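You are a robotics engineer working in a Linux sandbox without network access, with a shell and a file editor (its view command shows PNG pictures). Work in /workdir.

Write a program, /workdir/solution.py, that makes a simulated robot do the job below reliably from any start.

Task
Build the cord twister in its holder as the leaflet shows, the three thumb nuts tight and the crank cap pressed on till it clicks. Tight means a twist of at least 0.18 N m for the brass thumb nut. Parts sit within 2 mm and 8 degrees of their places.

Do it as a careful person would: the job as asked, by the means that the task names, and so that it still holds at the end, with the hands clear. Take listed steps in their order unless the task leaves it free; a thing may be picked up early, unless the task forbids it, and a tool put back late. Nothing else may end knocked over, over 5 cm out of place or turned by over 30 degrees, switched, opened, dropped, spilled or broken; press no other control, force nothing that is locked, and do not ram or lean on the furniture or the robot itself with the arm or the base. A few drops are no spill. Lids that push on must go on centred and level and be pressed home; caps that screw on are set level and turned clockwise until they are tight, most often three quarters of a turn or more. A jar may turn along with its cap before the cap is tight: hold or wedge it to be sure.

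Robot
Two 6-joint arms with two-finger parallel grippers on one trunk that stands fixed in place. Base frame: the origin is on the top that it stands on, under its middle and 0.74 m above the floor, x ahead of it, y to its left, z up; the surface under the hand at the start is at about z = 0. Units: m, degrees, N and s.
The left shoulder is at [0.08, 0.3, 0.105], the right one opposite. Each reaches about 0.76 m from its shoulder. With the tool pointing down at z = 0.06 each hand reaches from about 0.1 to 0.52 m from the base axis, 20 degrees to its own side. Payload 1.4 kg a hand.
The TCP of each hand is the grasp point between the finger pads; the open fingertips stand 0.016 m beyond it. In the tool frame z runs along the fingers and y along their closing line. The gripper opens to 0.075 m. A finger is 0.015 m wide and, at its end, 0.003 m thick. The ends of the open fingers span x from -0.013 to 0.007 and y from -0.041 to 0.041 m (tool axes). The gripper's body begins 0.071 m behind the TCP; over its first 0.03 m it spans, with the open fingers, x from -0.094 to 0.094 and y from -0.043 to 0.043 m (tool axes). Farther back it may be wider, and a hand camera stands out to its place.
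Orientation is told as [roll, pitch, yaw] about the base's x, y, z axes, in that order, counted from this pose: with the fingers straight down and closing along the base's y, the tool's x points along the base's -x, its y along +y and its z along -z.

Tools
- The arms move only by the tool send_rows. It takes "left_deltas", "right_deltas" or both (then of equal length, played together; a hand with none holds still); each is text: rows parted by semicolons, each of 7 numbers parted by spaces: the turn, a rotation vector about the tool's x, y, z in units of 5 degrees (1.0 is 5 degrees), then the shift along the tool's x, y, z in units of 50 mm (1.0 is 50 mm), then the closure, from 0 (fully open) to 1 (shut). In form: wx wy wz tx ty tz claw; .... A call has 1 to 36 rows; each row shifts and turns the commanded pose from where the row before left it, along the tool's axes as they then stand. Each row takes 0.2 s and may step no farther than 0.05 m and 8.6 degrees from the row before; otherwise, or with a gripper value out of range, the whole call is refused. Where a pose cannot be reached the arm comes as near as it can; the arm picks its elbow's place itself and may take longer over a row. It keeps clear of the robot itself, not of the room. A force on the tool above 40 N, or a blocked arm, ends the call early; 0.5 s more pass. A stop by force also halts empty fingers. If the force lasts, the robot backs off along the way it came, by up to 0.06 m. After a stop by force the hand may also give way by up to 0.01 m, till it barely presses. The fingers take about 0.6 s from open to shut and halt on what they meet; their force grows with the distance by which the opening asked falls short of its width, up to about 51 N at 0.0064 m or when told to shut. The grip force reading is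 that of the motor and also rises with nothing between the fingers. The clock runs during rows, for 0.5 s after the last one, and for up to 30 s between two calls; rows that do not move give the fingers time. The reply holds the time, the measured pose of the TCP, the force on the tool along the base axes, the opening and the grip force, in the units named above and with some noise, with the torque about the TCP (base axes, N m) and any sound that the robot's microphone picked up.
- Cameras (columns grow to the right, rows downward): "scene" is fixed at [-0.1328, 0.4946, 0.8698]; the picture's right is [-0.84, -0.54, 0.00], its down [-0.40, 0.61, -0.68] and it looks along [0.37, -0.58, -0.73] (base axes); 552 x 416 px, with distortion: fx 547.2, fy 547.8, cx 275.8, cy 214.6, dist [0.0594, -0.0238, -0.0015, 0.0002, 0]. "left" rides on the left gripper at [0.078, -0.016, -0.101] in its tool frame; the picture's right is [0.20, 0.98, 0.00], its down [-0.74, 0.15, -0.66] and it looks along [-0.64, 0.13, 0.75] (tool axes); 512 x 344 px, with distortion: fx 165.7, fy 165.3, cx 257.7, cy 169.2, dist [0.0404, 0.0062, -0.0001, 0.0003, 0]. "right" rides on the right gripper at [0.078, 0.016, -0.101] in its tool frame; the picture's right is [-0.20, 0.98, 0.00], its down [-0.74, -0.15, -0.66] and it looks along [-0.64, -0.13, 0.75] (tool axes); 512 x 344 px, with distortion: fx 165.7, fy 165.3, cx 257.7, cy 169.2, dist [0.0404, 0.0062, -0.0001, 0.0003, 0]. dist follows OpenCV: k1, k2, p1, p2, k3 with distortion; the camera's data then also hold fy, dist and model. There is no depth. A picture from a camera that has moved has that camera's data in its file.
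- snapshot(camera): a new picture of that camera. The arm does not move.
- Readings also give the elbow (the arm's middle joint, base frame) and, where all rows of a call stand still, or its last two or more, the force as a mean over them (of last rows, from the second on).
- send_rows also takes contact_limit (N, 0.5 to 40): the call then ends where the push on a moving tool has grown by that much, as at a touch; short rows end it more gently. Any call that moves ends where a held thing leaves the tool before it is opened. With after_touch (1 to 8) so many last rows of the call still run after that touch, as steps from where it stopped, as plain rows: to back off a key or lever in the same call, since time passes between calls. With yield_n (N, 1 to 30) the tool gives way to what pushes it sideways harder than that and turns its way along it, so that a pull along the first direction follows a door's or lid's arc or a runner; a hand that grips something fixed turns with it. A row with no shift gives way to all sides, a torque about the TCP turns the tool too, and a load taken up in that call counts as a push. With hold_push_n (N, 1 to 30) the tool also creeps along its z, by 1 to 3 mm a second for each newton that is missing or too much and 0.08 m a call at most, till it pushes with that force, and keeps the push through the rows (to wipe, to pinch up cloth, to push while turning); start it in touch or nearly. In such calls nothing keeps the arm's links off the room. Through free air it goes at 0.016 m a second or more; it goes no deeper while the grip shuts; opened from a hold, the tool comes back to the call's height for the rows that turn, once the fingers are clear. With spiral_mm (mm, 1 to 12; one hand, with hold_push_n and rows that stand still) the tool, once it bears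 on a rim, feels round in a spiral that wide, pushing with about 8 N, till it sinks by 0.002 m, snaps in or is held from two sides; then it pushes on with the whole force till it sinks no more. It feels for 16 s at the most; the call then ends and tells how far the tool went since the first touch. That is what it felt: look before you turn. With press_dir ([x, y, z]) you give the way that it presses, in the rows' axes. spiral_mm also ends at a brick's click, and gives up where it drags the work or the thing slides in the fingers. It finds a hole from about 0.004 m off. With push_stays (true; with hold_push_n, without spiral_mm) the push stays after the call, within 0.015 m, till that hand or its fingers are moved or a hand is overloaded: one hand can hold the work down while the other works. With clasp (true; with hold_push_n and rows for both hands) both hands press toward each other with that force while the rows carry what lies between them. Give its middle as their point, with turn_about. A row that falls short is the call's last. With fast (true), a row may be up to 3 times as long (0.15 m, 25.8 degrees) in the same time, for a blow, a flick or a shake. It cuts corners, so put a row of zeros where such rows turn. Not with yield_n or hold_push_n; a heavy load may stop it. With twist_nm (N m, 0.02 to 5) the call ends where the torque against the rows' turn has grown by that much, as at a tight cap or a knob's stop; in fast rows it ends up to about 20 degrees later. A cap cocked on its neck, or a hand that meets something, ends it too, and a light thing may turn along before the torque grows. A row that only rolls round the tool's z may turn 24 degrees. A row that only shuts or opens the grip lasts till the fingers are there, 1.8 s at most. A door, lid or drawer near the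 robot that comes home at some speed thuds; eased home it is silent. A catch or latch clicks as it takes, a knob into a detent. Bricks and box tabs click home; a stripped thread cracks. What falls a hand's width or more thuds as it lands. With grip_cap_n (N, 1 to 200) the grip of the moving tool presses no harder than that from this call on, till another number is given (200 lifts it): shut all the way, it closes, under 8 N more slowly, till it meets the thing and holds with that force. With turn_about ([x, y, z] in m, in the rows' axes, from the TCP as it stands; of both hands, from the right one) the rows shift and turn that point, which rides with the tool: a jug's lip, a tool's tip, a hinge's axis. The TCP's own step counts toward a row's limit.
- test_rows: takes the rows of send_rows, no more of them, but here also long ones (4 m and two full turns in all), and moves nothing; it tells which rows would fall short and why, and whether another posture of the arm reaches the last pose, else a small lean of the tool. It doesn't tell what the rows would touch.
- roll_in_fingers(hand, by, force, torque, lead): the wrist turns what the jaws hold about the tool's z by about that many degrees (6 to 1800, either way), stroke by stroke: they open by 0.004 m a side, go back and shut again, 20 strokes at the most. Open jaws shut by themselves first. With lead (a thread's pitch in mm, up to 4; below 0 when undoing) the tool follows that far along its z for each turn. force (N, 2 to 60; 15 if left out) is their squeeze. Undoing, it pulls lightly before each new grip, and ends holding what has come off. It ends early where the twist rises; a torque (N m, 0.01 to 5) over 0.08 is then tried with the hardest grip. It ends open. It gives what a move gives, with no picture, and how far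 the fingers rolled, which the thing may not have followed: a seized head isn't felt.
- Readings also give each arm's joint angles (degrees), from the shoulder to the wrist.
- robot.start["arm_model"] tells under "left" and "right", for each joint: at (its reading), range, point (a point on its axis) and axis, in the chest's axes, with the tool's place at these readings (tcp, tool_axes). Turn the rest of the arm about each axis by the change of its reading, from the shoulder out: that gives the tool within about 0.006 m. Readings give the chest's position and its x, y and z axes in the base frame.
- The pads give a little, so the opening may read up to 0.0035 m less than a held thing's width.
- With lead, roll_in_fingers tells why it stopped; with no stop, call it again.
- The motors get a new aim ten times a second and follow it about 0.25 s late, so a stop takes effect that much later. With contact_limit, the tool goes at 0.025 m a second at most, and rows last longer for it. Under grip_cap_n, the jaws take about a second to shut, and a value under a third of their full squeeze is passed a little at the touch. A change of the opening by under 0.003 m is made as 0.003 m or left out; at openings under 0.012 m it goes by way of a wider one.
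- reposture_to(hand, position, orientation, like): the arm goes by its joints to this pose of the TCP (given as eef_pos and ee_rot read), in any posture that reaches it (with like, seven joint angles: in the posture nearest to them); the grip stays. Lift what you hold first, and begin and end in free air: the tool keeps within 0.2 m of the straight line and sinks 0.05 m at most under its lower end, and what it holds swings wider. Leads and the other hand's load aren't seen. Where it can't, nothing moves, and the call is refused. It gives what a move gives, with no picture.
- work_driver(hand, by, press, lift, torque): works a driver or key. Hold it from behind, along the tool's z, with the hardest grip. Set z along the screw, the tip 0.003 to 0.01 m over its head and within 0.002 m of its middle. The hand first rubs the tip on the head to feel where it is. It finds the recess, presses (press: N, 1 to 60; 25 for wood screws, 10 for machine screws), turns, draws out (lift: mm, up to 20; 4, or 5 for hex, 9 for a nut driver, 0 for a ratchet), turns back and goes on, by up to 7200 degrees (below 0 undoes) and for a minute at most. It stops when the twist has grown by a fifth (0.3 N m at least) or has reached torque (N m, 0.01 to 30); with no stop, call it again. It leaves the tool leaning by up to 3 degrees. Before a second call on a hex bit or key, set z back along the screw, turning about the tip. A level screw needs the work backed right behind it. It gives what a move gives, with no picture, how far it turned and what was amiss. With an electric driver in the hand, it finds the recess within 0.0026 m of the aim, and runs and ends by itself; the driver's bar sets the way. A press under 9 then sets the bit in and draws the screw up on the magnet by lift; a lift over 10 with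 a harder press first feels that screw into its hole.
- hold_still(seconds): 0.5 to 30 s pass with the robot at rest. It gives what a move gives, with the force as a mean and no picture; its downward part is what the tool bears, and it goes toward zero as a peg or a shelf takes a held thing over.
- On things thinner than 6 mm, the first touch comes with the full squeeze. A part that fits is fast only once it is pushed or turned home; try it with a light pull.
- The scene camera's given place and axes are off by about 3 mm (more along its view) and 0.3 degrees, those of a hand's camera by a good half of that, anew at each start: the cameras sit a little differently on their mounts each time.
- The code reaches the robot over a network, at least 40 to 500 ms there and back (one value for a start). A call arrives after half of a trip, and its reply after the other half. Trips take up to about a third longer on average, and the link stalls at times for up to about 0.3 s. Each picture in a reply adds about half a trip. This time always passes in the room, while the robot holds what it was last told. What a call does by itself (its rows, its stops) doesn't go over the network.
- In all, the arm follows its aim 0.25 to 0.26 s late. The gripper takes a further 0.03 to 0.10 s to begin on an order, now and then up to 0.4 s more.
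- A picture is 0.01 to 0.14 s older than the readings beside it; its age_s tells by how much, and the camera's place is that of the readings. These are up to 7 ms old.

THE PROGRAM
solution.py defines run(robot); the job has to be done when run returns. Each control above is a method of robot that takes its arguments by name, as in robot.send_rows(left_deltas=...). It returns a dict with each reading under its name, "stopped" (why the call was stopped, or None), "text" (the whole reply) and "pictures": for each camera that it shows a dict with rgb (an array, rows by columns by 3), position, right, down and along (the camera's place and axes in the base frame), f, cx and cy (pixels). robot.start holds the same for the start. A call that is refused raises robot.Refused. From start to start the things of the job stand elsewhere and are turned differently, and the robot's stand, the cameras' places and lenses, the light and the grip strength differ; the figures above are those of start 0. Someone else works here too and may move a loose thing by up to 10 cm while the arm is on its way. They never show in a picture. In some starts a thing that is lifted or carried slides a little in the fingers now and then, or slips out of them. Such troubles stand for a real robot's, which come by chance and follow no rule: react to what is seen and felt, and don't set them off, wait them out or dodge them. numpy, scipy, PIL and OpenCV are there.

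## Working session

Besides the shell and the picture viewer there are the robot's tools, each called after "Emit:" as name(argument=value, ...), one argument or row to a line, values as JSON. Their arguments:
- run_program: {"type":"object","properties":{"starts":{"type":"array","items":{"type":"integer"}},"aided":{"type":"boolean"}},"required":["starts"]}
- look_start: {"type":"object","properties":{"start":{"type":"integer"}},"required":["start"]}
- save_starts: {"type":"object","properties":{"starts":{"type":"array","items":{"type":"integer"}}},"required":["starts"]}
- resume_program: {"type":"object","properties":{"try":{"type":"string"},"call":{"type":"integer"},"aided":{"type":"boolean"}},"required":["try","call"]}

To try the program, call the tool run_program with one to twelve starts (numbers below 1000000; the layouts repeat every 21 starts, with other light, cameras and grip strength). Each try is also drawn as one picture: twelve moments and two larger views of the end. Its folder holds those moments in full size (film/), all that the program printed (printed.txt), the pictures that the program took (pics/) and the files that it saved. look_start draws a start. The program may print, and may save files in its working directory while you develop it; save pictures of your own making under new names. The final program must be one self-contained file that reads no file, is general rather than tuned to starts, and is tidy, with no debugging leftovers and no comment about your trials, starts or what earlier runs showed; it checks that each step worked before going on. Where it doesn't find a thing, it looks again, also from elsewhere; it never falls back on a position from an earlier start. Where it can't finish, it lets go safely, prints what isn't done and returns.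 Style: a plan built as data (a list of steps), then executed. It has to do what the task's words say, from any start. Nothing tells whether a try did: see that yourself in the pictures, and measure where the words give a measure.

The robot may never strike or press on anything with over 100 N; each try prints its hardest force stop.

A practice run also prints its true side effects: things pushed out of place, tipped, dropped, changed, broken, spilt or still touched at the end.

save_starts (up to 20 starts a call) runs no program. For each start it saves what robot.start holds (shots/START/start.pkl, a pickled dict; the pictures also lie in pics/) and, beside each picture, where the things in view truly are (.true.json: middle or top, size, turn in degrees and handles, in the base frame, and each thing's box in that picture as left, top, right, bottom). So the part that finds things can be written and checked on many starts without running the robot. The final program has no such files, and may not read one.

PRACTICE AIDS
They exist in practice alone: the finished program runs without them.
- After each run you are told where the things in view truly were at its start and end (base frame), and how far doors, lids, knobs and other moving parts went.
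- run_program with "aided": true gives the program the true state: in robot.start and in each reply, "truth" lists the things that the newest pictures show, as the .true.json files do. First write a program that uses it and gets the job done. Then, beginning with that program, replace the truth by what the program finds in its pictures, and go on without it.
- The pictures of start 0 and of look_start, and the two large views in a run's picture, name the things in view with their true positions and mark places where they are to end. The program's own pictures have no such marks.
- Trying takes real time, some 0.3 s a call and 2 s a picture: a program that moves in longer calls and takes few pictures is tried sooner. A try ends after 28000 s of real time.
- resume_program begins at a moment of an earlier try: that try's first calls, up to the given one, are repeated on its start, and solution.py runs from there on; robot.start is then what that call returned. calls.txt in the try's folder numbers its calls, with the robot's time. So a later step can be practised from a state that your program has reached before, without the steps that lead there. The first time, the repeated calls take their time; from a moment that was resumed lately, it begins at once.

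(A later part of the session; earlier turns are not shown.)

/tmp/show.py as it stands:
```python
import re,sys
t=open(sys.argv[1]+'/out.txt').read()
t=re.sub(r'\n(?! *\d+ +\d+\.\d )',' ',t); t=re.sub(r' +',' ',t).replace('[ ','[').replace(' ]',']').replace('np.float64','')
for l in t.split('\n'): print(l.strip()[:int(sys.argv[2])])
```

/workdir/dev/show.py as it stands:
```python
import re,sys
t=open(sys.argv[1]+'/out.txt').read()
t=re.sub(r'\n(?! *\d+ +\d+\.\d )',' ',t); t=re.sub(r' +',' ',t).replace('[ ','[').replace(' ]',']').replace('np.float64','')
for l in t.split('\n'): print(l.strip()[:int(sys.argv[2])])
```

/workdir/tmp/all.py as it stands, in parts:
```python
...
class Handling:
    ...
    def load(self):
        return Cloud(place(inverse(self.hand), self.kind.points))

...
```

```bash
cd /workdir; sed -n 60,90p src/g_paddle.py; for s in 56 58; do echo == $s; python dev/show.py runs/043_start$s 200 | grep -v -e ' miss ' -e open_end -e ' search 3 ' -e regrip | tail -32; done
```

```text
    leaflets = frame @ LEAFLET
    feet = [solid for y in (300, -300) for solid in (post(WORLD, 48, (0, 140), (60, y)), block(WORLD, (22, 98), (y - 102, y + 102), (0, 8)))]
    return feet + [post(WORLD, 50, (0, 900)), post(WORLD, 73, (0, 50)),
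                   block(leaflets, (0, 100), (leaflet - 222, leaflet + 222), (0, 400)), block(leaflets, (0, 100), (410, 900), (0, 400)),
                   block(frame, (-120, 160), (360, 460), (0, 8)), block(frame, (-120, 160), (367, 455), (0, 30)),
                   block(frame, (-110, 165), (476, 900), (0, 60)), block(frame, (-100, 150), (500, 900), (0, 170)),
                   block(frame, (-130, 300), (-900, -375), (0, 35)), block(frame, (170, 300), (-900, -400), (0, 400))]


def paddle_edges(frame):
    """Points and tangents of the edges of the paddle's top; the wood lies to their left."""
    rim = circle(DECK_RADIUS * MM, 90, (0, 0, DECK * MM))
    pieces = [[column[rim[0][:, 0] > -64 * MM] for column in rim]]
    for at, radius in DECK_HOLES:
        points, tangents = circle(radius * MM, 16, np.array([*at, DECK - 0.3]) * MM)
        pieces.append((points, -tangents))
    for side in (1, -1):
        pieces.append(polyline(np.array([(-72, 15 * side, DECK), (-112, 15 * side, DECK)])[::side] * MM, 5 * MM))
    points, tangents = joined(pieces)
    return place(frame, points), tangents @ frame[:3, :3].T


def paddle_equations(view, frame, solids, tolerance):
    """Equations for a nudge of the view that puts the paddle's edges where the picture shows them."""
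    points, tangents = paddle_edges(frame)
    seen = in_sight(solids, view.eye, points) & (view.local(points)[:, 2] > 0.03) & (norm(points - view.eye) < 0.36)
    seen &= view.shows(view.project(points))
    rows, misses, _ = edge_equations(view, points[seen], tangents[seen], tolerance, darkening)
    return np.c_[-rows, np.cross(rows, points[seen] - view.eye)], misses
== 56
270 722.1 STEP s16 cover cpu159
270 722.1 PLAN cover[51 -294 12] t5 s0.84 right c0.5 g22 o36 [2. 0. 24.] leans 8 7 to [0 0 87] t0 direct 0s
277 735.2 grasp ov0.98 open20.7 f55 [0.4 0.1 -0.2]
278 737.0 HOME h278
280 740.9 measure [-0.3 -0.1 0.1 0.1 0.1 0.3] sd [0.1 0.1 0.1] off [1.1 -0.9 0.5] T[1.3 0.1 0.1] t1 0s
318 787.4 confirm ov0.97 T[1. -0. 0.5] t0
318 787.4 STEP s17 thumb nut 1 on its stud cpu161
318 787.4 PLAN nut[132 -79 8] t0 s0.83 right c-0.3 g26 o40 [-1. -0. 23.] leans 7 7 to [26 45 98] t0 direct 0s
327 804.1 grasp ov0.80 open24.3 f55 [0.7 0.6 -0.]
328 806.0 HOME h328
331 816.2 measure [-0.9 0. -0.4 0. -0.4 0.] sd [0.6 0.4 1.1] off [0.1 -0.3 0.7] T[0.1 0.2 -0.4] t0 0s
344 834.0 confirm ov0.88 T[1.1 0. -0.5] t0
344 834.0 STEP s20 thumb nut 1 tight cpu162
399 991.8 tighten False free0.06 -116 [0.41, 0.12, 0.31, 0.19, 0.09, 0.1, 0.1, 0.12, 0.12, 0.08, 0.13, 0.12, 0.12, 0.14, 0.26, 0.15, 0.11, 0.14, 0.17, 0.13, 0.18, 0.12, 0.13, 0.14, 0.11, 0.15, 0.18, 0
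400 998.0 ! send_rows {'fast': True, 'grip_cap_n': 14} stopped in row 17 (right hand): the held thing left the tool; the commanded pose is now the measured one ['stopped in row 17 (right hand): the he
400 998.0 TROUBLE thumb nut 1 tight: the right arm was stopped in row 17 (right hand): the held thing left the tool
408 1018.4 ! send_rows {'fast': True, 'grip_cap_n': 14} stopped in row 12 (right hand): the held thing left the tool; the commanded pose is now the measured one ['stopped in row 12 (right hand): the h
408 1018.4 TROUBLE thumb nut 1 tight: the right arm was stopped in row 12 (right hand): the held thing left the tool
416 1038.5 ! send_rows {'fast': True, 'grip_cap_n': 14} stopped in row 10 (right hand): the held thing left the tool; the commanded pose is now the measured one ['stopped in row 10 (right hand): the h
416 1038.5 TROUBLE thumb nut 1 tight: the right arm was stopped in row 10 (right hand): the held thing left the tool
424 1057.6 ! send_rows {'fast': True, 'grip_cap_n': 14} stopped in row 11 (right hand): the held thing left the tool; the commanded pose is now the measured one ['stopped in row 11 (right hand): the h
424 1057.6 TROUBLE thumb nut 1 tight: the right arm was stopped in row 11 (right hand): the held thing left the tool
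432 1077.1 ! send_rows {'fast': True, 'grip_cap_n': 14} stopped in row 11 (right hand): the held thing left the tool; the commanded pose is now the measured one ['stopped in row 11 (right hand): the h
432 1077.1 TROUBLE thumb nut 1 tight: the right arm was stopped in row 11 (right hand): the held thing left the tool
440 1097.0 ! send_rows {'fast': True, 'grip_cap_n': 14} stopped in row 12 (right hand): the held thing left the tool; the commanded pose is now the measured one ['stopped in row 12 (right hand): the h
440 1097.0 TROUBLE thumb nut 1 tight: the right arm was stopped in row 12 (right hand): the held thing left the tool
448 1117.2 ! send_rows {'fast': True, 'grip_cap_n': 14} stopped in row 12 (right hand): the held thing left the tool; the commanded pose is now the measured one ['stopped in row 12 (right hand): the h
448 1117.2 TROUBLE thumb nut 1 tight: the right arm was stopped in row 12 (right hand): the held thing left the tool
456 1137.2 ! send_rows {'fast': True, 'grip_cap_n': 14} stopped in row 12 (right hand): the held thing left the tool; the commanded pose is now the measured one ['stopped in row 12 (right hand): the h
456 1137.2 TROUBLE thumb nut 1 tight: the right arm was stopped in row 12 (right hand): the held thing left the tool
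456 1137.2 FAILED it went wrong too often
456 1137.2 END False cpu166 rss240
== 58
108 287.2 STEP s3 clear the holder cpu97
112 307.4 inspect cap[-42 -4 16] t0 s0.69 -> cap[-42 -3 16] t0 s0.65 T[0.9 -0.4 -0.8] t0 1s
112 307.4 cost cap[-42 -3 16] t0 s0.65 0 False 8.5
112 307.4 cost cap[-42 -3 16] t0 s0.65 0 True 20.0
112 307.4 PLAN cap[-42 -3 16] t0 s0.65 left c9.0 g16 o21 [5. -0. 23.] leans 22 22 to [16 168 44] t0 relay 4s
121 326.4 grasp ov0.85 open14.6 f58 [0.9 -1.3 0.]
124 333.0 measure [-0.6 0.1 -0.9 0. 1. -0.] sd [0.7 0.8 0.7] off [0. 0. 0.] T[1.1 -0.3 0.6] t0 0s
130 340.7 laid cap[20 166 50] t0 s0.75 True T[3. -2. -0.9] t0
130 340.7 STEP s4 paddle in its holder cpu103
133 349.1 measure [2.4 0. 0.1 0.1 1.6 0.9] sd [0.9 0.5 0.4] off [0. 0. 0.] 0s
148 385.6 PADDLE False [-5.8 0.3 2.5 0.3 4.1 0.4] [] 3s
148 385.6 TROUBLE paddle in its holder: the paddle does not sit in its holder
154 403.4 PADDLE False [-6.3 0.9 2.6 0.5 4.2 0.5] [] 3s
162 420.1 grasp ov0.78 open29.5 f58 [1.1 -0.1 -0.4]
165 423.1 measure [3.4 -0.5 -2.1 0.6 1.9 1.2] sd [0.9 0.5 0.3] off [0. 0. 0.] 0s
180 458.9 PADDLE False [-5.6 1.2 2.5 0.4 4.2 1.] [] 3s
180 458.9 TROUBLE paddle in its holder: the paddle does not sit in its holder
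186 477.3 PADDLE False [-6. 1.7 2.4 0.6 4.1 1.1] [] 3s
195 492.9 grasp ov0.78 open29.5 f58 [0. 1.5 -0.4]
198 496.4 measure [0.8 -0.9 -1. 0.3 0.4 1.3] sd [0.9 0.5 0.3] off [0. 0. 0.] 0s
213 535.5 PADDLE False [-4.5 1.5 2.9 1. 3.6 0.8] [] 3s
213 535.5 TROUBLE paddle in its holder: the paddle does not sit in its holder
219 552.7 PADDLE False [-4.4 1.8 3.1 0.9 3.8 0.9] [] 3s
228 569.5 grasp ov0.78 open29.5 f58 [-0.4 1.3 -0.5]
229 572.0 ! send_rows {} stopped in row 4 (right hand): the held thing left the tool; the commanded pose is now the measured one ['stopped in row 4 (right hand): the held thing left the tool; the comm
229 572.0 TROUBLE paddle in its holder: the right arm was stopped in row 4 (right hand): the held thing left the tool
230 573.2 TROUBLE paddle in its holder: need at least one array to concatenate
231 574.2 TROUBLE paddle in its holder: need at least one array to concatenate
232 575.1 TROUBLE paddle in its holder: need at least one array to concatenate
233 576.1 TROUBLE paddle in its holder: need at least one array to concatenate
233 576.1 FAILED it went wrong too often
233 576.1 END False cpu123 rss257
```

```bash
cd /workdir; cat tmp/t90.py; python dev/show.py runs/043_start56 700 | grep -v -e open_end | sed -n '/s20/,/ 408 /p' | head -30; python tmp/t90.py 043_start56 346 410 2>&1 | cut -c1-200 | head -90
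```

```text
import sys;sys.path.insert(0,'/workdir/dev')
from full import *
run,a,b=sys.argv[1],int(sys.argv[2]),int(sys.argv[3])
C=pickle.load(open('runs/'+run+'/calls.pkl','rb')); job=restore('runs/'+run+'/last.pkl')['job']; G['job']=job
cmd={}
A={x.side:x for x in job.arms}
D=pickle.load(open('tmp/bench_2.pkl','rb'))
for n,name,kw,r in C:
    if name!='send_rows': continue
    side=[k for k in kw if 'deltas' in k][0][:-7]; arm=A[side]
    rows=np.array([x.split() for x in kw[side+'_deltas'].split(';')],float)
    read=arm.read_pose(r)
    if side not in cmd: cmd[side]=None
    if cmd[side] is not None:
        for v in rows: cmd[side]=cmd[side]@pose(turn(v[:3]*ROW_TURN),v[3:6]*ROW_SHIFT)
    if cmd[side] is None: cmd[side]=read
    if a<=n<=b:
        T=arm.true_pose(arm.told_joints(read)); L=inverse(job.origin)@T
        print(n,side[0],len(rows),L[:3,3]/MM,'lean %.1f'%ln(T),'F',np.array(r[side+'_ft_force']),'T',np.round(r[side+'_ft_torque'],2).tolist(),'op%.1f'%(r[side+'_opening']/MM))
344 834.0 STEP s20 thumb nut 1 tight cpu162
350 845.8 regrip 0.2 [-0.4 0.4 -0.1] tw 0.01 op36.3
351 850.0 regrip -119.5 [1.3 -0.9 -0.7] tw 0.1 op24.8
352 855.4 regrip -119.5 [-1.8 0. 2.2] tw 0.04 op24.8
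353 860.7 regrip -119.2 [-0.8 -0.1 0.2] tw 0.03 op24.8
354 866.1 regrip -119.3 [-0.7 -0.2 0.7] tw 0.06 op24.8
355 871.5 regrip -119.4 [-0.4 -0.3 0.7] tw -0.04 op24.8
356 877.1 regrip -119.3 [0. -0.5 0.4] tw 0.05 op24.9
357 882.6 regrip -119.3 [-0.5 -0.3 0.] tw 0.06 op24.9
358 888.0 regrip -119.3 [0.3 -0.4 -0.6] tw 0.08 op24.9
359 893.3 regrip -119.2 [0.1 -0.4 -0.6] tw 0.06 op24.9
360 899.2 regrip -118.9 [0.9 -0.7 -0.8] tw 0.05 op24.9
361 904.5 regrip -119.0 [0.1 -0.3 -0.4] tw 0.03 op24.8
362 909.9 regrip -119.3 [-0.4 -0.3 -0.6] tw 0.05 op24.9
363 915.5 regrip -119.1 [0.6 -0.8 -0.1] tw 0.06 op24.8
364 920.9 regrip -119.2 [0.1 -0.5 -0.5] tw 0.1 op24.8
365 926.2 regrip -118.9 [0.3 -0.6 -0.6] tw 0.05 op24.9
366 931.6 regrip -118.9 [-1. -0.3 -0.6] tw 0.05 op24.9
367 937.1 regrip -118.9 [-0.5 -0.5 -0.6] tw 0.06 op24.9
368 942.5 regrip -119.0 [0.1 -0.8 -0.8] tw 0.07 op24.9
369 948.6 regrip -118.9 [3.4 -1.5 -0.8] tw 0.12 op24.8
399 991.8 tighten False free0.06 -116 [0.41, 0.12, 0.31, 0.19, 0.09, 0.1, 0.1, 0.12, 0.12, 0.08, 0.13, 0.12, 0.12, 0.14, 0.26, 0.15, 0.11, 0.14, 0.17, 0.13, 0.18, 0.12, 0.13, 0.14, 0.11, 0.15, 0.18, 0.21, 0.2]
399 991.8 regrip -116.1 [0.8 -1.3 -1.] tw 0.2 op24.8
400 998.0 ! send_rows {'fast': True, 'grip_cap_n': 14} stopped in row 17 (right hand): the held thing left the tool; the commanded pose is now the measured one ['stopped in row 17 (right hand): the held thing left the tool; the commanded pose is now the measured one']
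400 998.0 TROUBLE thumb nut 1 tight: the right arm was stopped in row 17 (right hand): the held thing left the tool
407 1013.4 regrip -0.1 [-0.6 0.3 1.2] tw -0.01 op36.4
408 1018.4 ! send_rows {'fast': True, 'grip_cap_n': 14} stopped in row 12 (right hand): the held thing left the tool; the commanded pose is now the measured one ['stopped in row 12 (right hand): the held thing left the tool; the commanded pose is now the measured one']
408 1018.4 TROUBLE thumb nut 1 tight: the right arm was stopped in row 12 (right hand): the held thing left the tool
415 1034.1 regrip -0.0 [-0.4 0.9 3.] tw -0.02 op36.0
416 1038.5 ! send_rows {'fast': True, 'grip_cap_n': 14} stopped in row 10 (right hand): the held thing left the tool; the commanded pose is now the measured one ['stopped in row 10 (right hand): the held thing left the tool; the commanded pose is now the measured one']
346 r 1 [ 26.4  44.5 128. ] lean 13.0 F [0.6 0.2 0.7] T [-0.02, 0.0, 0.02] op36.3
348 r 5 [ 26.6  44.6 113.9] lean 12.8 F [ 1.   1.  -0.3] T [-0.02, 0.04, -0.01] op36.3
349 r 2 [ 26.2  44.1 111.2] lean 12.8 F [1.8 2.  0.5] T [-0.02, 0.01, -0.02] op36.3
350 r 2 [ 26.3  44.1 110. ] lean 12.8 F [1.5 1.3 0.6] T [-0.02, 0.04, 0.01] op36.3
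351 r 12 [ 25.8  44.9 109.5] lean 12.8 F [-6.1 -6.2 -0.2] T [0.14, -0.14, 0.1] op24.8
352 r 17 [ 22.8  45.8 112.4] lean 12.4 F [-2.2 -2.5  0.1] T [0.16, -0.08, 0.04] op24.8
353 r 17 [ 23.8  45.6 110.4] lean 12.5 F [-2.3 -0.8  0.3] T [-0.05, -0.01, 0.03] op24.8
354 r 17 [ 23.9  45.5 110.9] lean 12.6 F [-2.4 -2.6  0. ] T [0.19, -0.06, 0.06] op24.8
355 r 17 [ 24.   45.4 110.9] lean 12.8 F [-7.7 -5.5  0.5] T [0.03, -0.07, -0.04] op24.8
356 r 17 [ 24.5  45.2 110.6] lean 12.7 F [-2.8 -2.5 -0.2] T [0.12, -0.15, 0.05] op24.9
357 r 17 [ 24.1  45.4 110.2] lean 12.8 F [-1.6 -1.1  1. ] T [0.0, -0.03, 0.06] op24.9
358 r 17 [ 24.8  45.4 109.6] lean 13.1 F [-2.6 -1.6 -1.1] T [0.06, -0.05, 0.08] op24.9
359 r 17 [ 24.7  45.4 109.6] lean 12.7 F [-2.4 -2.2  0.7] T [0.12, -0.07, 0.06] op24.9
360 r 17 [ 25.3  45.  109.4] lean 13.0 F [-0.2 -0.7  2. ] T [-0.07, 0.0, 0.05] op24.9
361 r 17 [ 24.6  45.4 109.7] lean 12.8 F [0.  1.9 1.3] T [-0.04, 0.03, 0.03] op24.8
362 r 17 [ 24.1  45.4 109.6] lean 12.9 F [-0.9 -0.5  1.7] T [-0.03, -0.04, 0.05] op24.9
363 r 17 [ 25.1  45.  110. ] lean 13.0 F [2.4 2.9 2.1] T [0.06, -0.06, 0.06] op24.8
364 r 17 [ 24.5  45.2 109.7] lean 12.9 F [-0.8 -0.3  0.9] T [-0.11, 0.06, 0.1] op24.8
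365 r 17 [ 24.8  45.2 109.6] lean 12.9 F [ 0.6 -0.5  1.9] T [-0.08, 0.03, 0.05] op24.9
366 r 17 [ 23.6  45.4 109.6] lean 12.7 F [-2.5 -2.4  0.5] T [-0.06, -0.05, 0.05] op24.9
367 r 17 [ 24.1  45.3 109.6] lean 12.7 F [-2.5 -1.1  0.6] T [0.06, -0.08, 0.06] op24.9
368 r 17 [ 24.6  45.  109.4] lean 13.0 F [-2.4 -1.4  0.2] T [0.05, -0.1, 0.07] op24.9
369 r 17 [ 27.8  44.4 109.4] lean 13.4 F [-0.8 -1.8  0. ] T [0.04, -0.11, 0.12] op24.8
370 r 10 [ 28.3  41.2 109.8] lean 13.0 F [-1.7 -2.1  1.1] T [0.07, -0.05, -0.04] op24.4
371 r 2 [ 29.1  40.  110.3] lean 12.7 F [6.7 5.7 5.1] T [-0.11, 0.08, 0.41] op24.6
372 r 2 [ 27.9  41.1 109.6] lean 12.9 F [2.3 0.9 2.7] T [-0.05, -0.07, 0.12] op24.8
373 r 2 [ 28.   41.1 109.7] lean 12.8 F [ 1.3 -0.3  1.2] T [0.05, 0.06, 0.31] op24.8
374 r 2 [ 27.5  41.7 109.5] lean 12.7 F [1.8 0.1 1.7] T [-0.01, -0.09, 0.19] op24.8
375 r 2 [ 27.5  41.7 109.5] lean 12.7 F [-0.1  0.6  0.2] T [0.02, -0.08, 0.09] op24.8
376 r 2 [ 27.2  41.6 109.6] lean 12.6 F [1.1 0.6 2.6] T [0.0, -0.06, 0.1] op24.8
377 r 2 [ 27.1  41.2 109.5] lean 12.6 F [0.8 0.3 1.1] T [-0.08, -0.08, 0.1] op24.8
378 r 2 [ 27.   41.2 109.5] lean 12.4 F [0.1 0.1 0.5] T [0.04, -0.06, 0.12] op24.8
379 r 2 [ 26.8  41.  109.4] lean 12.5 F [-1.7 -1.9  0.4] T [0.01, -0.15, 0.12] op24.8
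380 r 2 [ 26.6  41.3 109.5] lean 12.3 F [-0.2 -0.5  0.7] T [-0.01, -0.05, 0.08] op24.8
381 r 2 [ 26.4  41.3 109.3] lean 12.5 F [-1.9 -1.3  0.1] T [0.02, -0.19, 0.13] op24.8
382 r 2 [ 26.2  41.4 109.4] lean 12.5 F [-2.1 -1.2 -0.9] T [-0.08, -0.09, 0.12] op24.8
383 r 2 [ 26.1  41.7 109.2] lean 12.4 F [ 0.  -0.6 -0.4] T [-0.08, -0.1, 0.12] op24.8
384 r 2 [ 25.8  41.9 109.2] lean 12.4 F [ 0.2 -1.1 -0.3] T [-0.06, -0.07, 0.14] op24.8
385 r 2 [ 24.8  42.8 109.9] lean 12.5 F [6.6 5.4 3.4] T [-0.09, 0.05, 0.26] op24.8
386 r 2 [ 25.1  42.  109.6] lean 12.5 F [-2.1 -2.3  0.8] T [0.13, -0.03, 0.15] op24.8
387 r 2 [ 24.9  42.2 109.5] lean 12.6 F [-1.1 -2.1  0.1] T [0.07, 0.01, 0.11] op24.8
388 r 2 [ 25.   42.2 109.5] lean 12.5 F [-0.9 -0.9  0.3] T [-0.1, -0.03, 0.14] op24.8
389 r 2 [ 25.4  42.5 109.3] lean 12.6 F [-0.4 -0.5  0.9] T [-0.12, -0.02, 0.17] op24.8
390 r 2 [ 25.4  42.6 109.2] lean 12.6 F [-1.  -1.7 -0.5] T [-0.22, -0.09, 0.13] op24.8
391 r 2 [ 25.1  42.6 109. ] lean 12.6 F [-4.1 -2.6 -0.8] T [0.15, -0.09, 0.18] op24.8
392 r 2 [ 25.   42.9 109.4] lean 12.7 F [0.3 2.2 1.4] T [-0.2, -0.07, 0.12] op24.8
393 r 2 [ 25.   43.4 109. ] lean 12.6 F [-1.9 -2.6 -0.7] T [0.13, -0.04, 0.13] op24.8
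394 r 2 [ 25.   43.6 108.9] lean 12.7 F [-2.4 -2.9  0. ] T [-0.05, 0.03, 0.14] op24.8
395 r 2 [ 25.1  43.5 109.2] lean 12.8 F [-3.5 -2.3 -0.9] T [-0.04, -0.01, 0.11] op24.8
396 r 2 [ 25.   44.  109.2] lean 12.8 F [-1.9 -2.1 -0.3] T [0.13, -0.1, 0.15] op24.8
397 r 2 [ 25.1  43.9 109.3] lean 12.8 F [ 0.1 -0.1  0.6] T [0.11, -0.07, 0.18] op24.8
398 r 2 [ 25.   44.2 109.5] lean 12.9 F [4.1 3.1 3.3] T [-0.21, 0.07, 0.21] op24.8
399 r 2 [ 25.2  44.3 109.2] lean 13.0 F [-2.  -0.7  0.6] T [-0.12, 0.03, 0.2] op24.8
400 r 17 [ 45.2  42.  110.8] lean 17.0 F [0.2 0.  0.7] T [0.01, -0.04, -0.01] op0.4
401 r 1 [ 43.2  41.6 110.7] lean 16.4 F [-0.4 -0.9 -0.7] T [0.02, -0.04, 0.03] op36.4
402 r 31 [ 24.8  41.2 130.7] lean 13.2 F [-2.9 -2.6 -2.3] T [-0.02, 0.03, -0.1] op36.4
403 r 2 [ 24.7  41.9 132.1] lean 13.2 F [-2.  -1.5 -1.4] T [0.04, -0.06, 0.0] op36.4
405 r 5 [ 24.1  42.  114.6] lean 12.9 F [3.2 0.5 0.2] T [-0.01, 0.01, 0.01] op36.4
406 r 2 [ 25.   43.4 114.2] lean 13.1 F [0.8 0.8 0.6] T [-0.02, -0.01, -0.02] op36.4
407 r 2 [ 25.5  44.  111.4] lean 13.1 F [1.2 0.4 1. ] T [0.0, -0.03, -0.01] op36.4
408 r 12 [ 45.3  41.4 112.9] lean 17.0 F [-0.3 -0.7  0.6] T [0.03, -0.04, -0.04] op0.0
409 r 1 [ 43.8  42.2 112.7] lean 16.3 F [-0.6 -0.1 -0.7] T [0.05, -0.08, 0.0] op36.0
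410 r 30 [ 24.7  43.6 132.2] lean 13.1 F [-5.  -4.3 -2.5] T [0.0, -0.06, -0.08] op36.0
```

```bash
cd /workdir; ls runs/043_start56 runs/043_start56/film | head -60; ls runs/ | tail -20
```

```text
runs/043_start56:
calls.pkl
calls.txt
film
film.png
h166.pkl
h196.pkl
h225.pkl
h252.pkl
h278.pkl
h328.pkl
last.pkl
out.txt
pics
pics.pkl
printed.txt
s0.pkl
s1.pkl
s12.pkl
s13.pkl
s14.pkl
s15.pkl
s16.pkl
s17.pkl
s2.pkl
s20.pkl
s3.pkl
s4.pkl
s5.pkl
shots.png
solution.py
views.pkl

runs/043_start56/film:
00_0s.png
01_30s.png
02_70s.png
03_95s.png
04_149s.png
05_230s.png
06_370s.png
07_468s.png
08_656s.png
09_815s.png
10_1066s.png
11_1137s.png
041_start40
041_start41
041_start47
041_start50
042_start42
042_start43
042_start44
042_start45
042_start49
042_start51
042_start52
043_start56
043_start57
043_start58
043_start60
043_start61
043_start62
043_start65
043_start66
043_start73
```

```bash
cd /workdir; python - <<'E'
import cv2,numpy as np
a=[cv2.imread('runs/043_start56/film/%s.png'%n) for n in('09_815s','10_1066s','11_1137s')]
print(a[0].shape)
import glob,os
f=sorted(glob.glob('runs/043_start56/pics/*.png'),key=lambda f:int(os.path.basename(f).split('_')[0])); print(f[-12:])
b=[cv2.imread(x) for x in (f[-8],f[-7],f[-1])]
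h=min(x.shape[0] for x in a)
top=np.hstack([cv2.resize(x,(512,386)) for x in a]); cv2.imwrite('tmp/a.png',np.vstack([top,np.hstack(b)]))
E
```

```text
(400, 640, 3)
['runs/043_start56/pics/379_right.png', 'runs/043_start56/pics/381_right.png', 'runs/043_start56/pics/384_right.png', 'runs/043_start56/pics/388_right.png', 'runs/043_start56/pics/391_right.png', 'runs/043_start56/pics/451_right.png', 'runs/043_start56/pics/460_right.png', 'runs/043_start56/pics/468_right.png', 'runs/043_start56/pics/477_right.png', 'runs/043_start56/pics/485_right.png', 'runs/043_start56/pics/493_right.png', 'runs/043_start56/pics/502_right.png']
```

View /workdir/tmp/a.png

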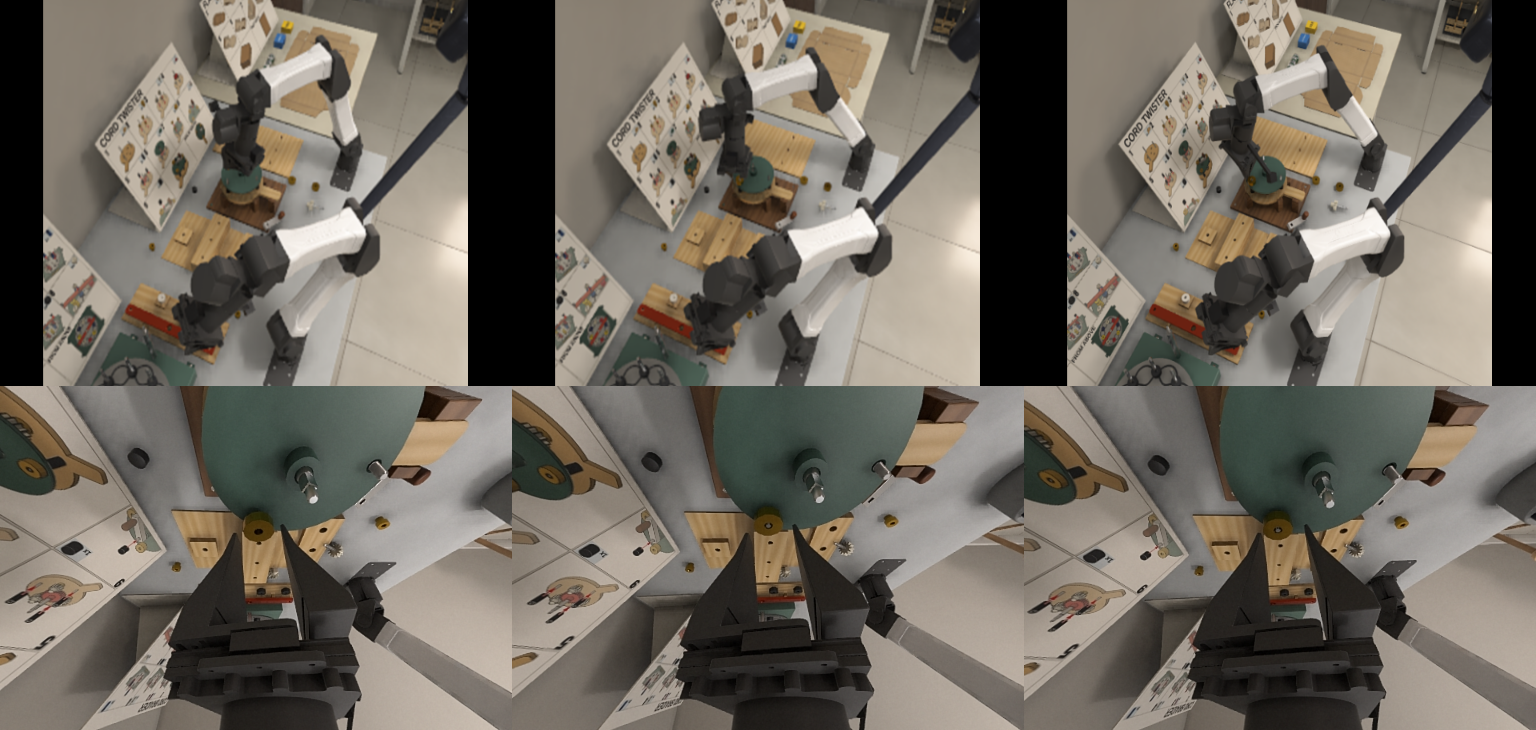

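```bash
cd /workdir; python - <<'E'
import pickle,numpy as np
C=pickle.load(open('runs/043_start56/calls.pkl','rb'))
for n,name,kw,r in C:
    if n>=340 and n<425:
        if 'heard' in r.get('text',''): print(n,[l for l in r['text'].split('\n') if 'heard' in l])
L=pickle.load(open('runs/043_start56/pics.pkl','rb'))
for d in L:
    if d['call']>=340:
        print(d['call'],[(t['name'][:9],t.get('centre'),t.get('yaw'),t.get('tilt')) for t in d['truth'] if ('nut' in t['name'] and t.get('centre',[0,0,0])[2]>.08) or 'cover' in t['name'] and 'board' not in t['name'] or t['name']=='twister paddle'])
E
grep -h -e tighten runs/04*/out.txt runs/03*/out.txt | cut -c1-220; for s in 66 73; do python dev/show.py runs/043_start$s 120 | grep -B4 tighten; done
```

```text
340 [('gear cove', [0.347, -0.055, 0.096], 150.0, 0), ('brass thu', [0.373, -0.01, 0.105], -93.0, 0)]
344 [('gear cove', [0.347, -0.055, 0.096], 150.0, 0), ('brass thu', [0.373, -0.01, 0.105], -93.0, 0)]
347 [('gear cove', [0.347, -0.055, 0.096], 150.0, 0), ('brass thu', [0.373, -0.01, 0.105], -93.0, 0)]
404 [('gear cove', [0.347, -0.056, 0.096], 150.0, 0), ('brass thu', [0.374, -0.011, 0.099], 104.0, 0)]
412 [('gear cove', [0.347, -0.055, 0.096], 150.0, 0), ('brass thu', [0.374, -0.01, 0.099], 103.0, 0)]
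420 [('gear cove', [0.347, -0.056, 0.096], 150.0, 0), ('brass thu', [0.374, -0.011, 0.099], 102.0, 0)]
428 [('gear cove', [0.347, -0.056, 0.096], 150.0, 0), ('brass thu', [0.374, -0.011, 0.099], 102.0, 0)]
436 [('gear cove', [0.347, -0.055, 0.096], 150.0, 0), ('brass thu', [0.373, -0.01, 0.099], 102.0, 0)]
444 [('gear cove', [0.347, -0.056, 0.096], 150.0, 0), ('brass thu', [0.374, -0.011, 0.099], 101.0, 0)]
452 [('gear cove', [0.347, -0.056, 0.096], 150.0, 0), ('brass thu', [0.374, -0.011, 0.099], 101.0, 0)]
 705 1180.0   tighten False free0.06 -119 [0.06]
 823 1434.5   tighten True free0.09 -36 [-0.05, 0.14, 0.17, 0.22, 0.23, 0.32, 0.39, 0.41]
 903 1661.8   tighten True free0.08 -87 [-0.08, 0.1, 0.14, 0.2, 0.25, 0.35, 0.36]
 967 1816.9   tighten False free0.09 -198 [0.0, 0.05, 0.07, 0.04, 0.05, 0.1, 0.09, 0.11, 0.08, 0.15, 0.1, 0.05, 0.09, 0.1, 0.08, 0.07, 0.08, 0.08]
 991 1849.7   tighten False free0.09 -190 [-0.02, 0.05, 0.17, 0.09, 0.12, 0.06, 0.11, 0.1, 0.1, 0.11, 0.1, 0.09, 0.09, 0.18, 0.16, 0.07, 0.13, 0.12]
1019 1917.2   tighten True free0.09 -165 [-0.01, 0.14, 0.13, 0.19, 0.19, 0.41, 0.34, 0.25, 0.42, 0.45]
 399  991.8   tighten False free0.06 -116 [0.41, 0.12, 0.31, 0.19, 0.09, 0.1, 0.1, 0.12, 0.12, 0.08, 0.13, 0.12, 0.12, 0.14, 0.26, 0.15, 0.11, 0.14, 0.17, 0.13, 0.18, 0.12, 0.13, 0.14, 0.11, 0.15, 0.18, 0.21, 0.2]
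 305  554.5   tighten True free0.04 -23 [0.31, 0.2, 0.11, 0.17, 0.3, 0.39]
 397  773.8   tighten True free0.02 -19 [0.16, 0.23, 0.35, 0.32, 0.4]
 391  746.1   tighten True free0.07 -26 [0.36, 0.22, 0.22, 0.11, 0.23, 0.38, 0.46]
 418  839.1   tighten True free0.06 -18 [0.11, 0.2, 0.39, 0.5, 0.4]
 462 1021.5   tighten True free0.03 -23 [0.18, 0.22, 0.28, 0.38, 0.36, 0.41]
388 744.7 regrip -209.5 [0.4 0.7 -1.] tw 0.02 op24.8
389 751.4 regrip -209.4 [0.6 0.8 -1.1] tw 0.05 op24.8
390 758.0 regrip -209.4 [1. -0. -0.7] tw 0.07 op24.8
391 764.4 regrip -209.4 [0.6 0.6 -0.8] tw 0.08 op25.0
397 773.8 tighten True free0.02 -19 [0.16, 0.23, 0.35, 0.32, 0.4]
380 714.9 regrip -209.0 [-0.4 1.1 -1.7] tw 0.07 op24.8
381 721.6 regrip -208.6 [-0.2 1. -1.5] tw 0.06 op24.8
382 728.2 regrip -209.2 [-0.6 0.7 -1.6] tw 0.08 op24.8
383 734.9 regrip -208.8 [-0.7 3.4 -1.5] tw 0.09 op25.6
391 746.1 tighten True free0.07 -26 [0.36, 0.22, 0.22, 0.11, 0.23, 0.38, 0.46]
--
409 809.3 regrip -209.1 [0.3 -1.6 -1.] tw 0.09 op24.8
410 816.0 regrip -208.8 [0.2 -0.9 -1.1] tw 0.03 op24.8
411 823.0 regrip -209.0 [0.3 -0.5 -1.1] tw 0.03 op24.8
412 830.0 regrip -208.7 [0.2 2.1 -0.9] tw 0.08 op25.2
418 839.1 tighten True free0.06 -18 [0.11, 0.2, 0.39, 0.5, 0.4]
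--
452 987.8 regrip -239.2 [-0.6 0.6 -0.9] tw 0.04 op25.2
453 995.8 regrip -239.4 [-0.7 0.5 -1.1] tw 0.01 op25.2
454 1003.3 regrip -239.1 [-0.7 -0.8 -1.3] tw 0.04 op25.2
455 1010.8 regrip -239.2 [-0.6 0. -1.5] tw 0.02 op25.2
462 1021.5 tighten True free0.03 -23 [0.18, 0.22, 0.28, 0.38, 0.36, 0.41]
```

```bash
cd /workdir; for s in 61 60; do echo == $s; python dev/show.py runs/043_start$s 170 | grep -v -e ' miss ' -e open_end -e ' search 3 ' -e regrip | sed -n '/STEP s2/,$p' | head -48; done; python tmp/t90.py 043_start58 131 143 | cut -c1-150;  python dev/show.py runs/043_start62 170 | grep -A3 'STEP s4'
```

```text
== 61
80 215.7 STEP s2 lift the paddle off parts under it cpu80
80 215.7 cost cap[48 45 18] t89 s0.50 0 False 20.0
80 215.7 cost cap[48 45 18] t89 s0.50 1 True 20.0
90 236.6 grasp ov0.34 open29.4 f58 [-0.6 -0.4 -0.3]
92 242.0 aside left [21 368 91] T[0.3 1.8 -0.1] t2
100 263.7 search 4 4s new ['nut[4 9 18] t0 s0.90'] missing []
100 263.7 STEP s3 clear the holder cpu89
104 280.5 inspect cap[47 44 16] t0 s0.73 -> cap[47 44 16] t0 s0.72 T[0.1 -0.4 -0.8] t0 1s
104 280.5 cost nut[4 9 18] t0 s0.90 0 True 20.0
104 280.5 cost cap[47 44 16] t0 s0.72 0 True 20.0
104 280.5 PLAN nut[4 9 18] t0 s0.90 right c-0.2 g26 o40 [-2. -0. 23.] leans 7 7 to [15 167 44] t0 relay 2s
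111 301.9 inspect nut[4 9 18] t0 s0.90 -> None None 1s
111 301.9 TROUBLE clear the holder: a brass thumb nut was not seen where it had been
119 320.1 search 4 3s new ['nut[-57 -7 18] t0 s0.73'] missing []
119 320.1 cost cap[47 44 16] t0 s0.72 0 True 20.0
119 320.1 cost nut[-57 -7 18] t0 s0.73 0 True 20.0
119 320.1 PLAN nut[-57 -7 18] t0 s0.73 right c0.7 g26 o40 [1. -0. 23.] leans 7 7 to [15 167 44] t0 relay 2s
125 338.7 grasp ov0.90 open24.6 f58 [0.3 0. 0.]
127 345.2 ! send_rows {} None ['right hand out of reach, approached as far as the arm can: row 18 (row 18: the arm would meet the other arm; short by 0.031 m and 5.0 degr
127 345.2 TROUBLE clear the holder: the right arm was out of reach
128 347.7 ! send_rows {} None ['right hand out of reach, approached as far as the arm can: row 5 (row 5: the arm would meet the other arm; short by 0.008 m and 1.0 degree
128 347.7 TROUBLE clear the holder: the right arm was out of reach
130 353.1 measure [-0.6 -0.1 0.8 -0. -1. 0.] sd [0.7 0.5 0.8] off [0. 0. 0.] T[0.9 0.1 -1.] t1 0s
136 361.4 laid nut[-150 -115 7] t1 s0.79 True T[0.4 0.7 -0.3] t0
136 361.4 cost cap[47 44 16] t0 s0.72 0 True 20.0
136 361.4 PLAN cap[47 44 16] t0 s0.72 right c2.0 g16 o30 [-1. -0. 20.] leans 7 7 to [15 167 44] t0 relay 3s
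144 377.3 grasp ov0.82 open14.7 f58 [0.1 0.2 -0.]
147 383.1 measure [0.7 -0.1 1.2 0. 0.3 0.] sd [0.6 0.6 1.4] off [0. 0. 0.] T[0.7 0.3 -2.2] t1 0s
152 390.9 ! send_rows {} None ['right hand out of reach, approached as far as the arm can: row 3 (row 3: the arm would meet the other arm; short by 0.004 m and 0.0 degree
152 390.9 TROUBLE clear the holder: the right arm was out of reach
154 393.2 ! send_rows {} None ['right hand out of reach, approached as far as the arm can: row 1 (row 1: the arm would meet the other arm; short by 0.006 m and 0.0 degree
154 393.2 TROUBLE clear the holder: the right arm was out of reach
154 393.2 STEP s4 paddle in its holder cpu110
155 394.3 ! send_rows {} None ['right hand out of reach, approached as far as the arm can: row 1 (row 1: the arm would meet the other arm; short by 0.011 m and 1.0 degree
155 394.3 TROUBLE paddle in its holder: the right arm was out of reach
156 395.3 ! send_rows {} None ['right hand out of reach, approached as far as the arm can: row 1 (row 1: the arm would meet the other arm; short by 0.011 m and 1.0 degree
156 395.3 TROUBLE paddle in its holder: the right arm was out of reach
157 396.5 ! send_rows {} None ['right hand out of reach, approached as far as the arm can: row 1 (row 1: the arm would meet the other arm; short by 0.011 m and 1.0 degree
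157 396.5 TROUBLE paddle in its holder: the right arm was out of reach
158 397.6 ! send_rows {} None ['right hand out of reach, approached as far as the arm can: row 1 (row 1: the arm would meet the other arm; short by 0.011 m and 1.0 degree
158 397.6 TROUBLE paddle in its holder: the right arm was out of reach
159 398.7 ! send_rows {} None ['right hand out of reach, approached as far as the arm can: row 1 (row 1: the arm would meet the other arm; short by 0.011 m and 1.0 degree
159 398.7 TROUBLE paddle in its holder: the right arm was out of reach
160 399.7 ! send_rows {} None ['right hand out of reach, approached as far as the arm can: row 1 (row 1: the arm would meet the other arm; short by 0.012 m and 1.0 degree
160 399.7 TROUBLE paddle in its holder: the right arm was out of reach
161 400.9 ! send_rows {} None ['right hand out of reach, approached as far as the arm can: row 1 (row 1: the arm would meet the other arm; short by 0.01 m and 1.0 degrees
161 400.9 TROUBLE paddle in its holder: the right arm was out of reach
162 402.0 ! send_rows {} None ['right hand out of reach, approached as far as the arm can: row 1 (row 1: the arm would meet the other arm; short by 0.011 m and 1.0 degree
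== 60
92 242.7 STEP s2 lift the paddle off parts under it cpu113
92 242.7 cost pinion[-22 102 16] t75 s0.62 0 False 20.0
99 255.2 grasp ov0.43 open29.4 f54 [0.5 -0.4 -0.6]
101 260.9 aside right [68 -349 99] T[-0.3 -0.7 -0.7] t1
109 281.3 search 4 4s new ['spacer[37 -9 24] t0 s0.71'] missing []
109 281.3 STEP s3 clear the holder cpu122
117 311.0 inspect pinion[-22 102 16] t75 s0.62 -> pinion[-23 101 15] t78 s0.62 T[-1.9 -1.2 -0.5] t80 7s
117 311.0 cost spacer[37 -9 24] t0 s0.71 0 True 20.0
117 311.0 cost pinion[-23 101 15] t78 s0.62 0 True 20.0
117 311.0 PLAN spacer[37 -9 24] t0 s0.71 left c-0.6 g14 o28 [-6. -0. 30.] leans 15 14 to [-211 85 0] t0 relay 3s
126 330.5 grasp ov0.76 open12.6 f53 [-0.4 -0.3 0.]
129 338.9 measure [1.4 0.1 2.1 -0.1 -0. -0.] sd [0.5 0.5 1.5] off [0. 0. 0.] T[-0.4 -0.2 -1.8] t1 0s
135 345.7 laid spacer[-211 87 14] t0 s0.92 True T[-0.9 -0.1 0.1] t0
135 345.7 cost pinion[-23 101 15] t78 s0.62 0 True 20.0
135 345.7 PLAN pinion[-23 101 15] t78 s0.62 left c2.7 g13.5 o27 [54. -0. 21.] leans 4 7 to [-225 205 14] t90 relay 1s
143 357.3 grasp ov0.78 open12.0 f54 [1. 1.2 1.3]
146 364.3 measure [-1.5 1.6 4.8 -0.2 -8.6 1.5] sd [0.2 0.4 2.] off [0. 0. 0.] T[-0.6 0.5 -1.] t91 0s
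152 371.6 laid pinion[-211 239 13] t81 s0.47 False T[-1.4 -0.3 0.9] t73
152 371.6 STEP s4 paddle in its holder cpu135
155 379.2 measure [4.4 -0.6 -0.9 0.5 2.7 1.2] sd [0.7 0.5 0.3] off [0. 0. 0.] T[-0.7 1.2 1.9] t1 0s
170 408.1 PADDLE False [-7.1 0.9 2.9 0.1 4.2 1.8] [([0.316, -0.055, 0.083], -88.0, 4)] 3s
170 408.1 TROUBLE paddle in its holder: the paddle does not sit in its holder
176 422.9 PADDLE False [-7.2 0.8 2.7 0.1 4.2 1.8] [([0.316, -0.055, 0.083], -88.0, 4)] 3s
182 433.2 grasp ov0.78 open29.4 f54 [0.7 0.2 -0.5]
185 436.1 measure [2.5 -0.8 -0.6 0.6 1.4 1.] sd [0.8 0.5 0.3] off [0. 0. 0.] T[-0.1 1.2 0.9] t1 0s
200 468.6 PADDLE False [-4.9 0.7 2.5 0.2 4. 0.8] [([0.318, -0.055, 0.083], -89.0, 4)] 3s
200 468.6 TROUBLE paddle in its holder: the paddle does not sit in its holder
206 487.4 PADDLE False [-5.3 0.7 2.9 0.2 4.1 0.9] [([0.318, -0.055, 0.083], -89.0, 4)] 3s
214 503.9 grasp ov0.78 open29.4 f54 [1.1 0.4 -0.2]
217 506.6 measure [2. -0.5 -0.4 0.7 1. 0.8] sd [0.8 0.5 0.3] off [0. 0. 0.] T[-0.1 1. 0.8] t1 0s
232 538.4 PADDLE False [-4.9 -0.4 2.8 -0. 4.1 -0.1] [([0.318, -0.055, 0.083], -90.0, 4)] 4s
232 538.4 TROUBLE paddle in its holder: the paddle does not sit in its holder
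238 557.2 PADDLE False [-4.7 -0. 2.7 0.1 4. 0.] [([0.318, -0.055, 0.083], -90.0, 4)] 4s
245 572.0 grasp ov0.78 open29.4 f54 [-0.7 0. -0.5]
248 574.8 measure [2.5 -0.1 -0.2 0.1 2.5 0.9] sd [0.7 0.6 0.6] off [0. 0. 0.] T[0.8 1.4 0.7] t1 0s
263 606.2 PADDLE False [-7.6 0.1 2.8 -0.1 4.2 1.] [([0.315, -0.055, 0.083], -89.0, 4)] 3s
263 606.2 TROUBLE paddle in its holder: the paddle does not sit in its holder
269 622.3 PADDLE False [-7.8 0.9 2.8 0.2 4.1 1.1] [([0.315, -0.055, 0.083], -89.0, 4)] 3s
278 637.8 grasp ov0.78 open29.4 f54 [0.5 -0.1 -0.7]
281 640.7 measure [0.9 -0.5 -1.3 0.3 0.6 0.7] sd [0.8 0.5 0.3] off [0. 0. 0.] T[0.4 0.9 0.9] t1 0s
296 671.3 PADDLE False [-5.3 -0. 2.6 -0. 4.1 0.2] [([0.317, -0.055, 0.083], -90.0, 4)] 3s
296 671.3 TROUBLE paddle in its holder: the paddle does not sit in its holder
302 691.5 PADDLE False [-4.8 -0.3 3. 0. 4.1 0.3] [([0.317, -0.055, 0.083], -90.0, 4)] 3s
309 705.5 grasp ov0.78 open29.4 f54 [-1.6 0.7 -0.8]
312 708.4 measure [2.1 -0.5 -0.4 0.4 1.8 0.9] sd [0.8 0.6 0.6] off [0. 0. 0.] T[0.9 0.5 0.7] t1 0s
327 740.3 PADDLE False [-9.2 0.1 2.8 -0. 4.2 0.5] [([0.314, -0.055, 0.084], -90.0, 4)] 3s
327 740.3 TROUBLE paddle in its holder: the paddle does not sit in its holder
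333 756.3 PADDLE False [-9. 0.4 3.1 0.2 4.1 0.4] [([0.314, -0.055, 0.084], -90.0, 4)] 3s
131 l 15 [-133.8  633.2  249.8] lean 56.7 F [ 3.  -0.4  2.2] T [0.03, -0.07, 0.1] op21.7
132 r 16 [-87.6  -1.1  87.3] lean 6.9 F [-0.5 -0.1 -0.3] T [-0.03, 0.1, -0.05] op29.5
134 r 3 [-91.3  -2.1  82.9] lean 6.2 F [ 1.5 -1.4 -0.6] T [0.02, 0.1, -0.01] op29.5
135 r 3 [-90.8  -1.4  78.1] lean 6.4 F [ 0.9 -0.3 -1.4] T [-0.05, 0.1, -0.04] op29.5
136 r 2 [-90.7  -0.2  75.6] lean 6.3 F [-0.2 -0.7 -1.3] T [-0.05, 0.1, -0.04] op29.5
137 r 8 [-93.   -1.   71.9] lean 6.1 F [-0.6 -1.2  4.8] T [-0.06, 0.17, 0.03] op29.5
138 r 30 [-85.9  -0.4  71.6] lean 5.0 F [-1.5 -0.6  4.3] T [0.19, 0.03, -0.03] op29.5
139 r 5 [-87.6   0.5  69.7] lean 8.2 F [1.9 0.  8.3] T [0.07, 0.0, -0.07] op29.5
140 r 2 [-87.1   0.6  70.6] lean 8.4 F [ 1.3 -1.2 -0.5] T [0.07, -0.03, -0.02] op29.5
141 r 1 [-87.6   1.5  70.6] lean 8.4 F [ 1.1 -0.5  0.1] T [0.0, 0.0, -0.02] op36.5
142 r 5 [-93.5  -0.1 100.6] lean 8.2 F [ 0.8 -0.7 -1.7] T [0.04, -0.01, 0.04] op36.5
143 r 15 [ -6.6 -31.6 119.8] lean 12.1 F [-1.1 -0.3 -0.6] T [0.0, -0.04, -0.03] op36.5
146 377.3 STEP s4 paddle in its holder cpu116
149 385.0 measure [-0.5 -0.4 0.5 0.4 0.3 0.3] sd [0.7 0.4 0.3] off [0. 0. 0.] 0s
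164 421.8 PADDLE False [-1.7 4.3 4.7 3.7 1.8 -1.1] [] 3s
164 421.8 TROUBLE paddle in its holder: the paddle does not sit in its holder
```

```bash
cd /workdir; for d in runs/03[89]* runs/04*; do python dev/show.py $d 120 2>/dev/null | awk -v d=$d '/STEP s4/{f=1} /STEP s5/{f=0} f&&/PADDLE|measure/{print d, $0}' | head -8; done | grep -v -e start58 -e start60 | cut -c6-150; grep -n "PADDLE = " -A8 src/h_parts.py; python tmp/t90.py 043_start58 92 100 | cut -c1-120
```

```text
041_start32 321 1030.3 measure [2.3 0.1 0.4 0.2 1.8 0.9] sd [1.1 0.6 0.4] off [0. 0. 0.] 0s
041_start32 374 1122.6 PADDLE False [-4.9 -0.6 2.9 0.1 4.1 1.] [] 4s
041_start32 380 1145.2 PADDLE False [-4.4 -0.5 3. 0. 4.1 0.9] [] 5s
041_start32 392 1166.0 measure [-0.1 -0.7 -0.2 0.3 0.1 0.2] sd [1.1 0.6 0.4] off [0. 0. 0.] 0s
041_start32 422 1215.9 PADDLE False [1.5 -3.7 2.8 -3.1 -1. -0.5] [] 4s
041_start32 428 1232.3 PADDLE False [1.1 -3.4 2.9 -2.9 -0.9 -0.3] [] 5s
041_start32 440 1252.7 measure [1.7 -0.5 -1.2 0.4 1.5 0.] sd [0.9 0.6 0.4] off [0. 0. 0.] 0s
041_start32 493 1346.0 PADDLE False [1.3 -4.2 2.9 -3. -1. -0.5] [] 5s
041_start47 325 992.6 measure [0.4 0.5 0.5 0.1 0.4 -0.1] sd [0.6 0.5 0.3] off [0. 0. 0.] 0s
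041_start47 345 1023.0 PADDLE True [-0.1 0.1 0. 0. 0. 0.1] [] 3s
043_start62 149 385.0 measure [-0.5 -0.4 0.5 0.4 0.3 0.3] sd [0.7 0.4 0.3] off [0. 0. 0.] 0s
043_start62 164 421.8 PADDLE False [-1.7 4.3 4.7 3.7 1.8 -1.1] [] 3s
043_start62 170 437.2 PADDLE False [-1.9 4.3 4.8 3.4 1.7 -1.2] [] 3s
043_start62 181 453.8 measure [1.3 -0.4 -0.7 0.2 1. 1.] sd [0.6 0.5 0.3] off [0. 0. 0.] 0s
043_start62 196 486.4 PADDLE False [-4.8 0.3 2.7 0. 4. 0.3] [] 3s
043_start62 202 506.8 PADDLE False [-4.8 0.1 3.1 0.3 4.1 0.5] [] 3s
043_start62 213 527.2 measure [-0.6 1.2 0.2 -0.5 -0.2 -0.3] sd [0.7 0.5 0.5] off [0. 0. 0.] 0s
043_start62 228 561.1 PADDLE False [-5. 1.2 3. 0.3 4.2 -1.] [] 3s
135:PADDLE = Kind("paddle", 1, (Piece(WOOD, (50, DECK), DECK_RADIUS), Piece(WOOD, (50, DECK), x=(-130, -60), y=(-15, 15)),
136-                            *(Piece(STEEL, (DECK, 106), 3, (x, x), (y, y)) for x, y in STUDS)),
137-              tuple((DECK, radius, *at) for at, radius in DECK_HOLES), (Grip(30, (50, DECK), -84, flat=True),), (0,), (), round=False)
138-KINDS = (BUSH, PINION, DRIVE, SPACER, COVER, NUT, CRANK, CAP)
139-
140-
141-@dataclass(eq=False)
142-class Part:
143-    kind: Kind
93 r 3 [-85.6  -0.1  72.3] lean 7.2 F [-2.3 -2.  -1.5] T [0.04, -0.02, 0.0] op44.1
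94 r 3 [-85.1  -0.6  64.4] lean 7.1 F [-0.1  0.1  0.7] T [-0.02, -0.03, -0.02] op44.1
95 r 1 [-85.1  -0.7  63.7] lean 7.0 F [-1.3  0.3 -0.2] T [0.01, -0.02, -0.02] op44.1
96 r 1 [-84.9  -0.6  63.2] lean 6.9 F [-1.9 -0.1 -0.4] T [0.02, -0.02, -0.05] op44.1
97 r 1 [-83.7  -1.   63.7] lean 7.0 F [-1.5 -1.2 -1.6] T [-0.04, -0.02, -0.02] op44.1
98 r 1 [-83.6  -1.   63.7] lean 7.0 F [-1.2 -0.2 -0.4] T [0.03, 0.02, 0.02] op29.5
99 r 5 [-84.7  -2.3  83.6] lean 5.8 F [ 0.1  1.1 -2.8] T [0.04, 0.08, -0.02] op29.5
100 r 16 [   0.1 -255.4  122.2] lean 6.6 F [-0.6  0.8 -3. ] T [0.1, -0.01, 0.01] op29.5
```

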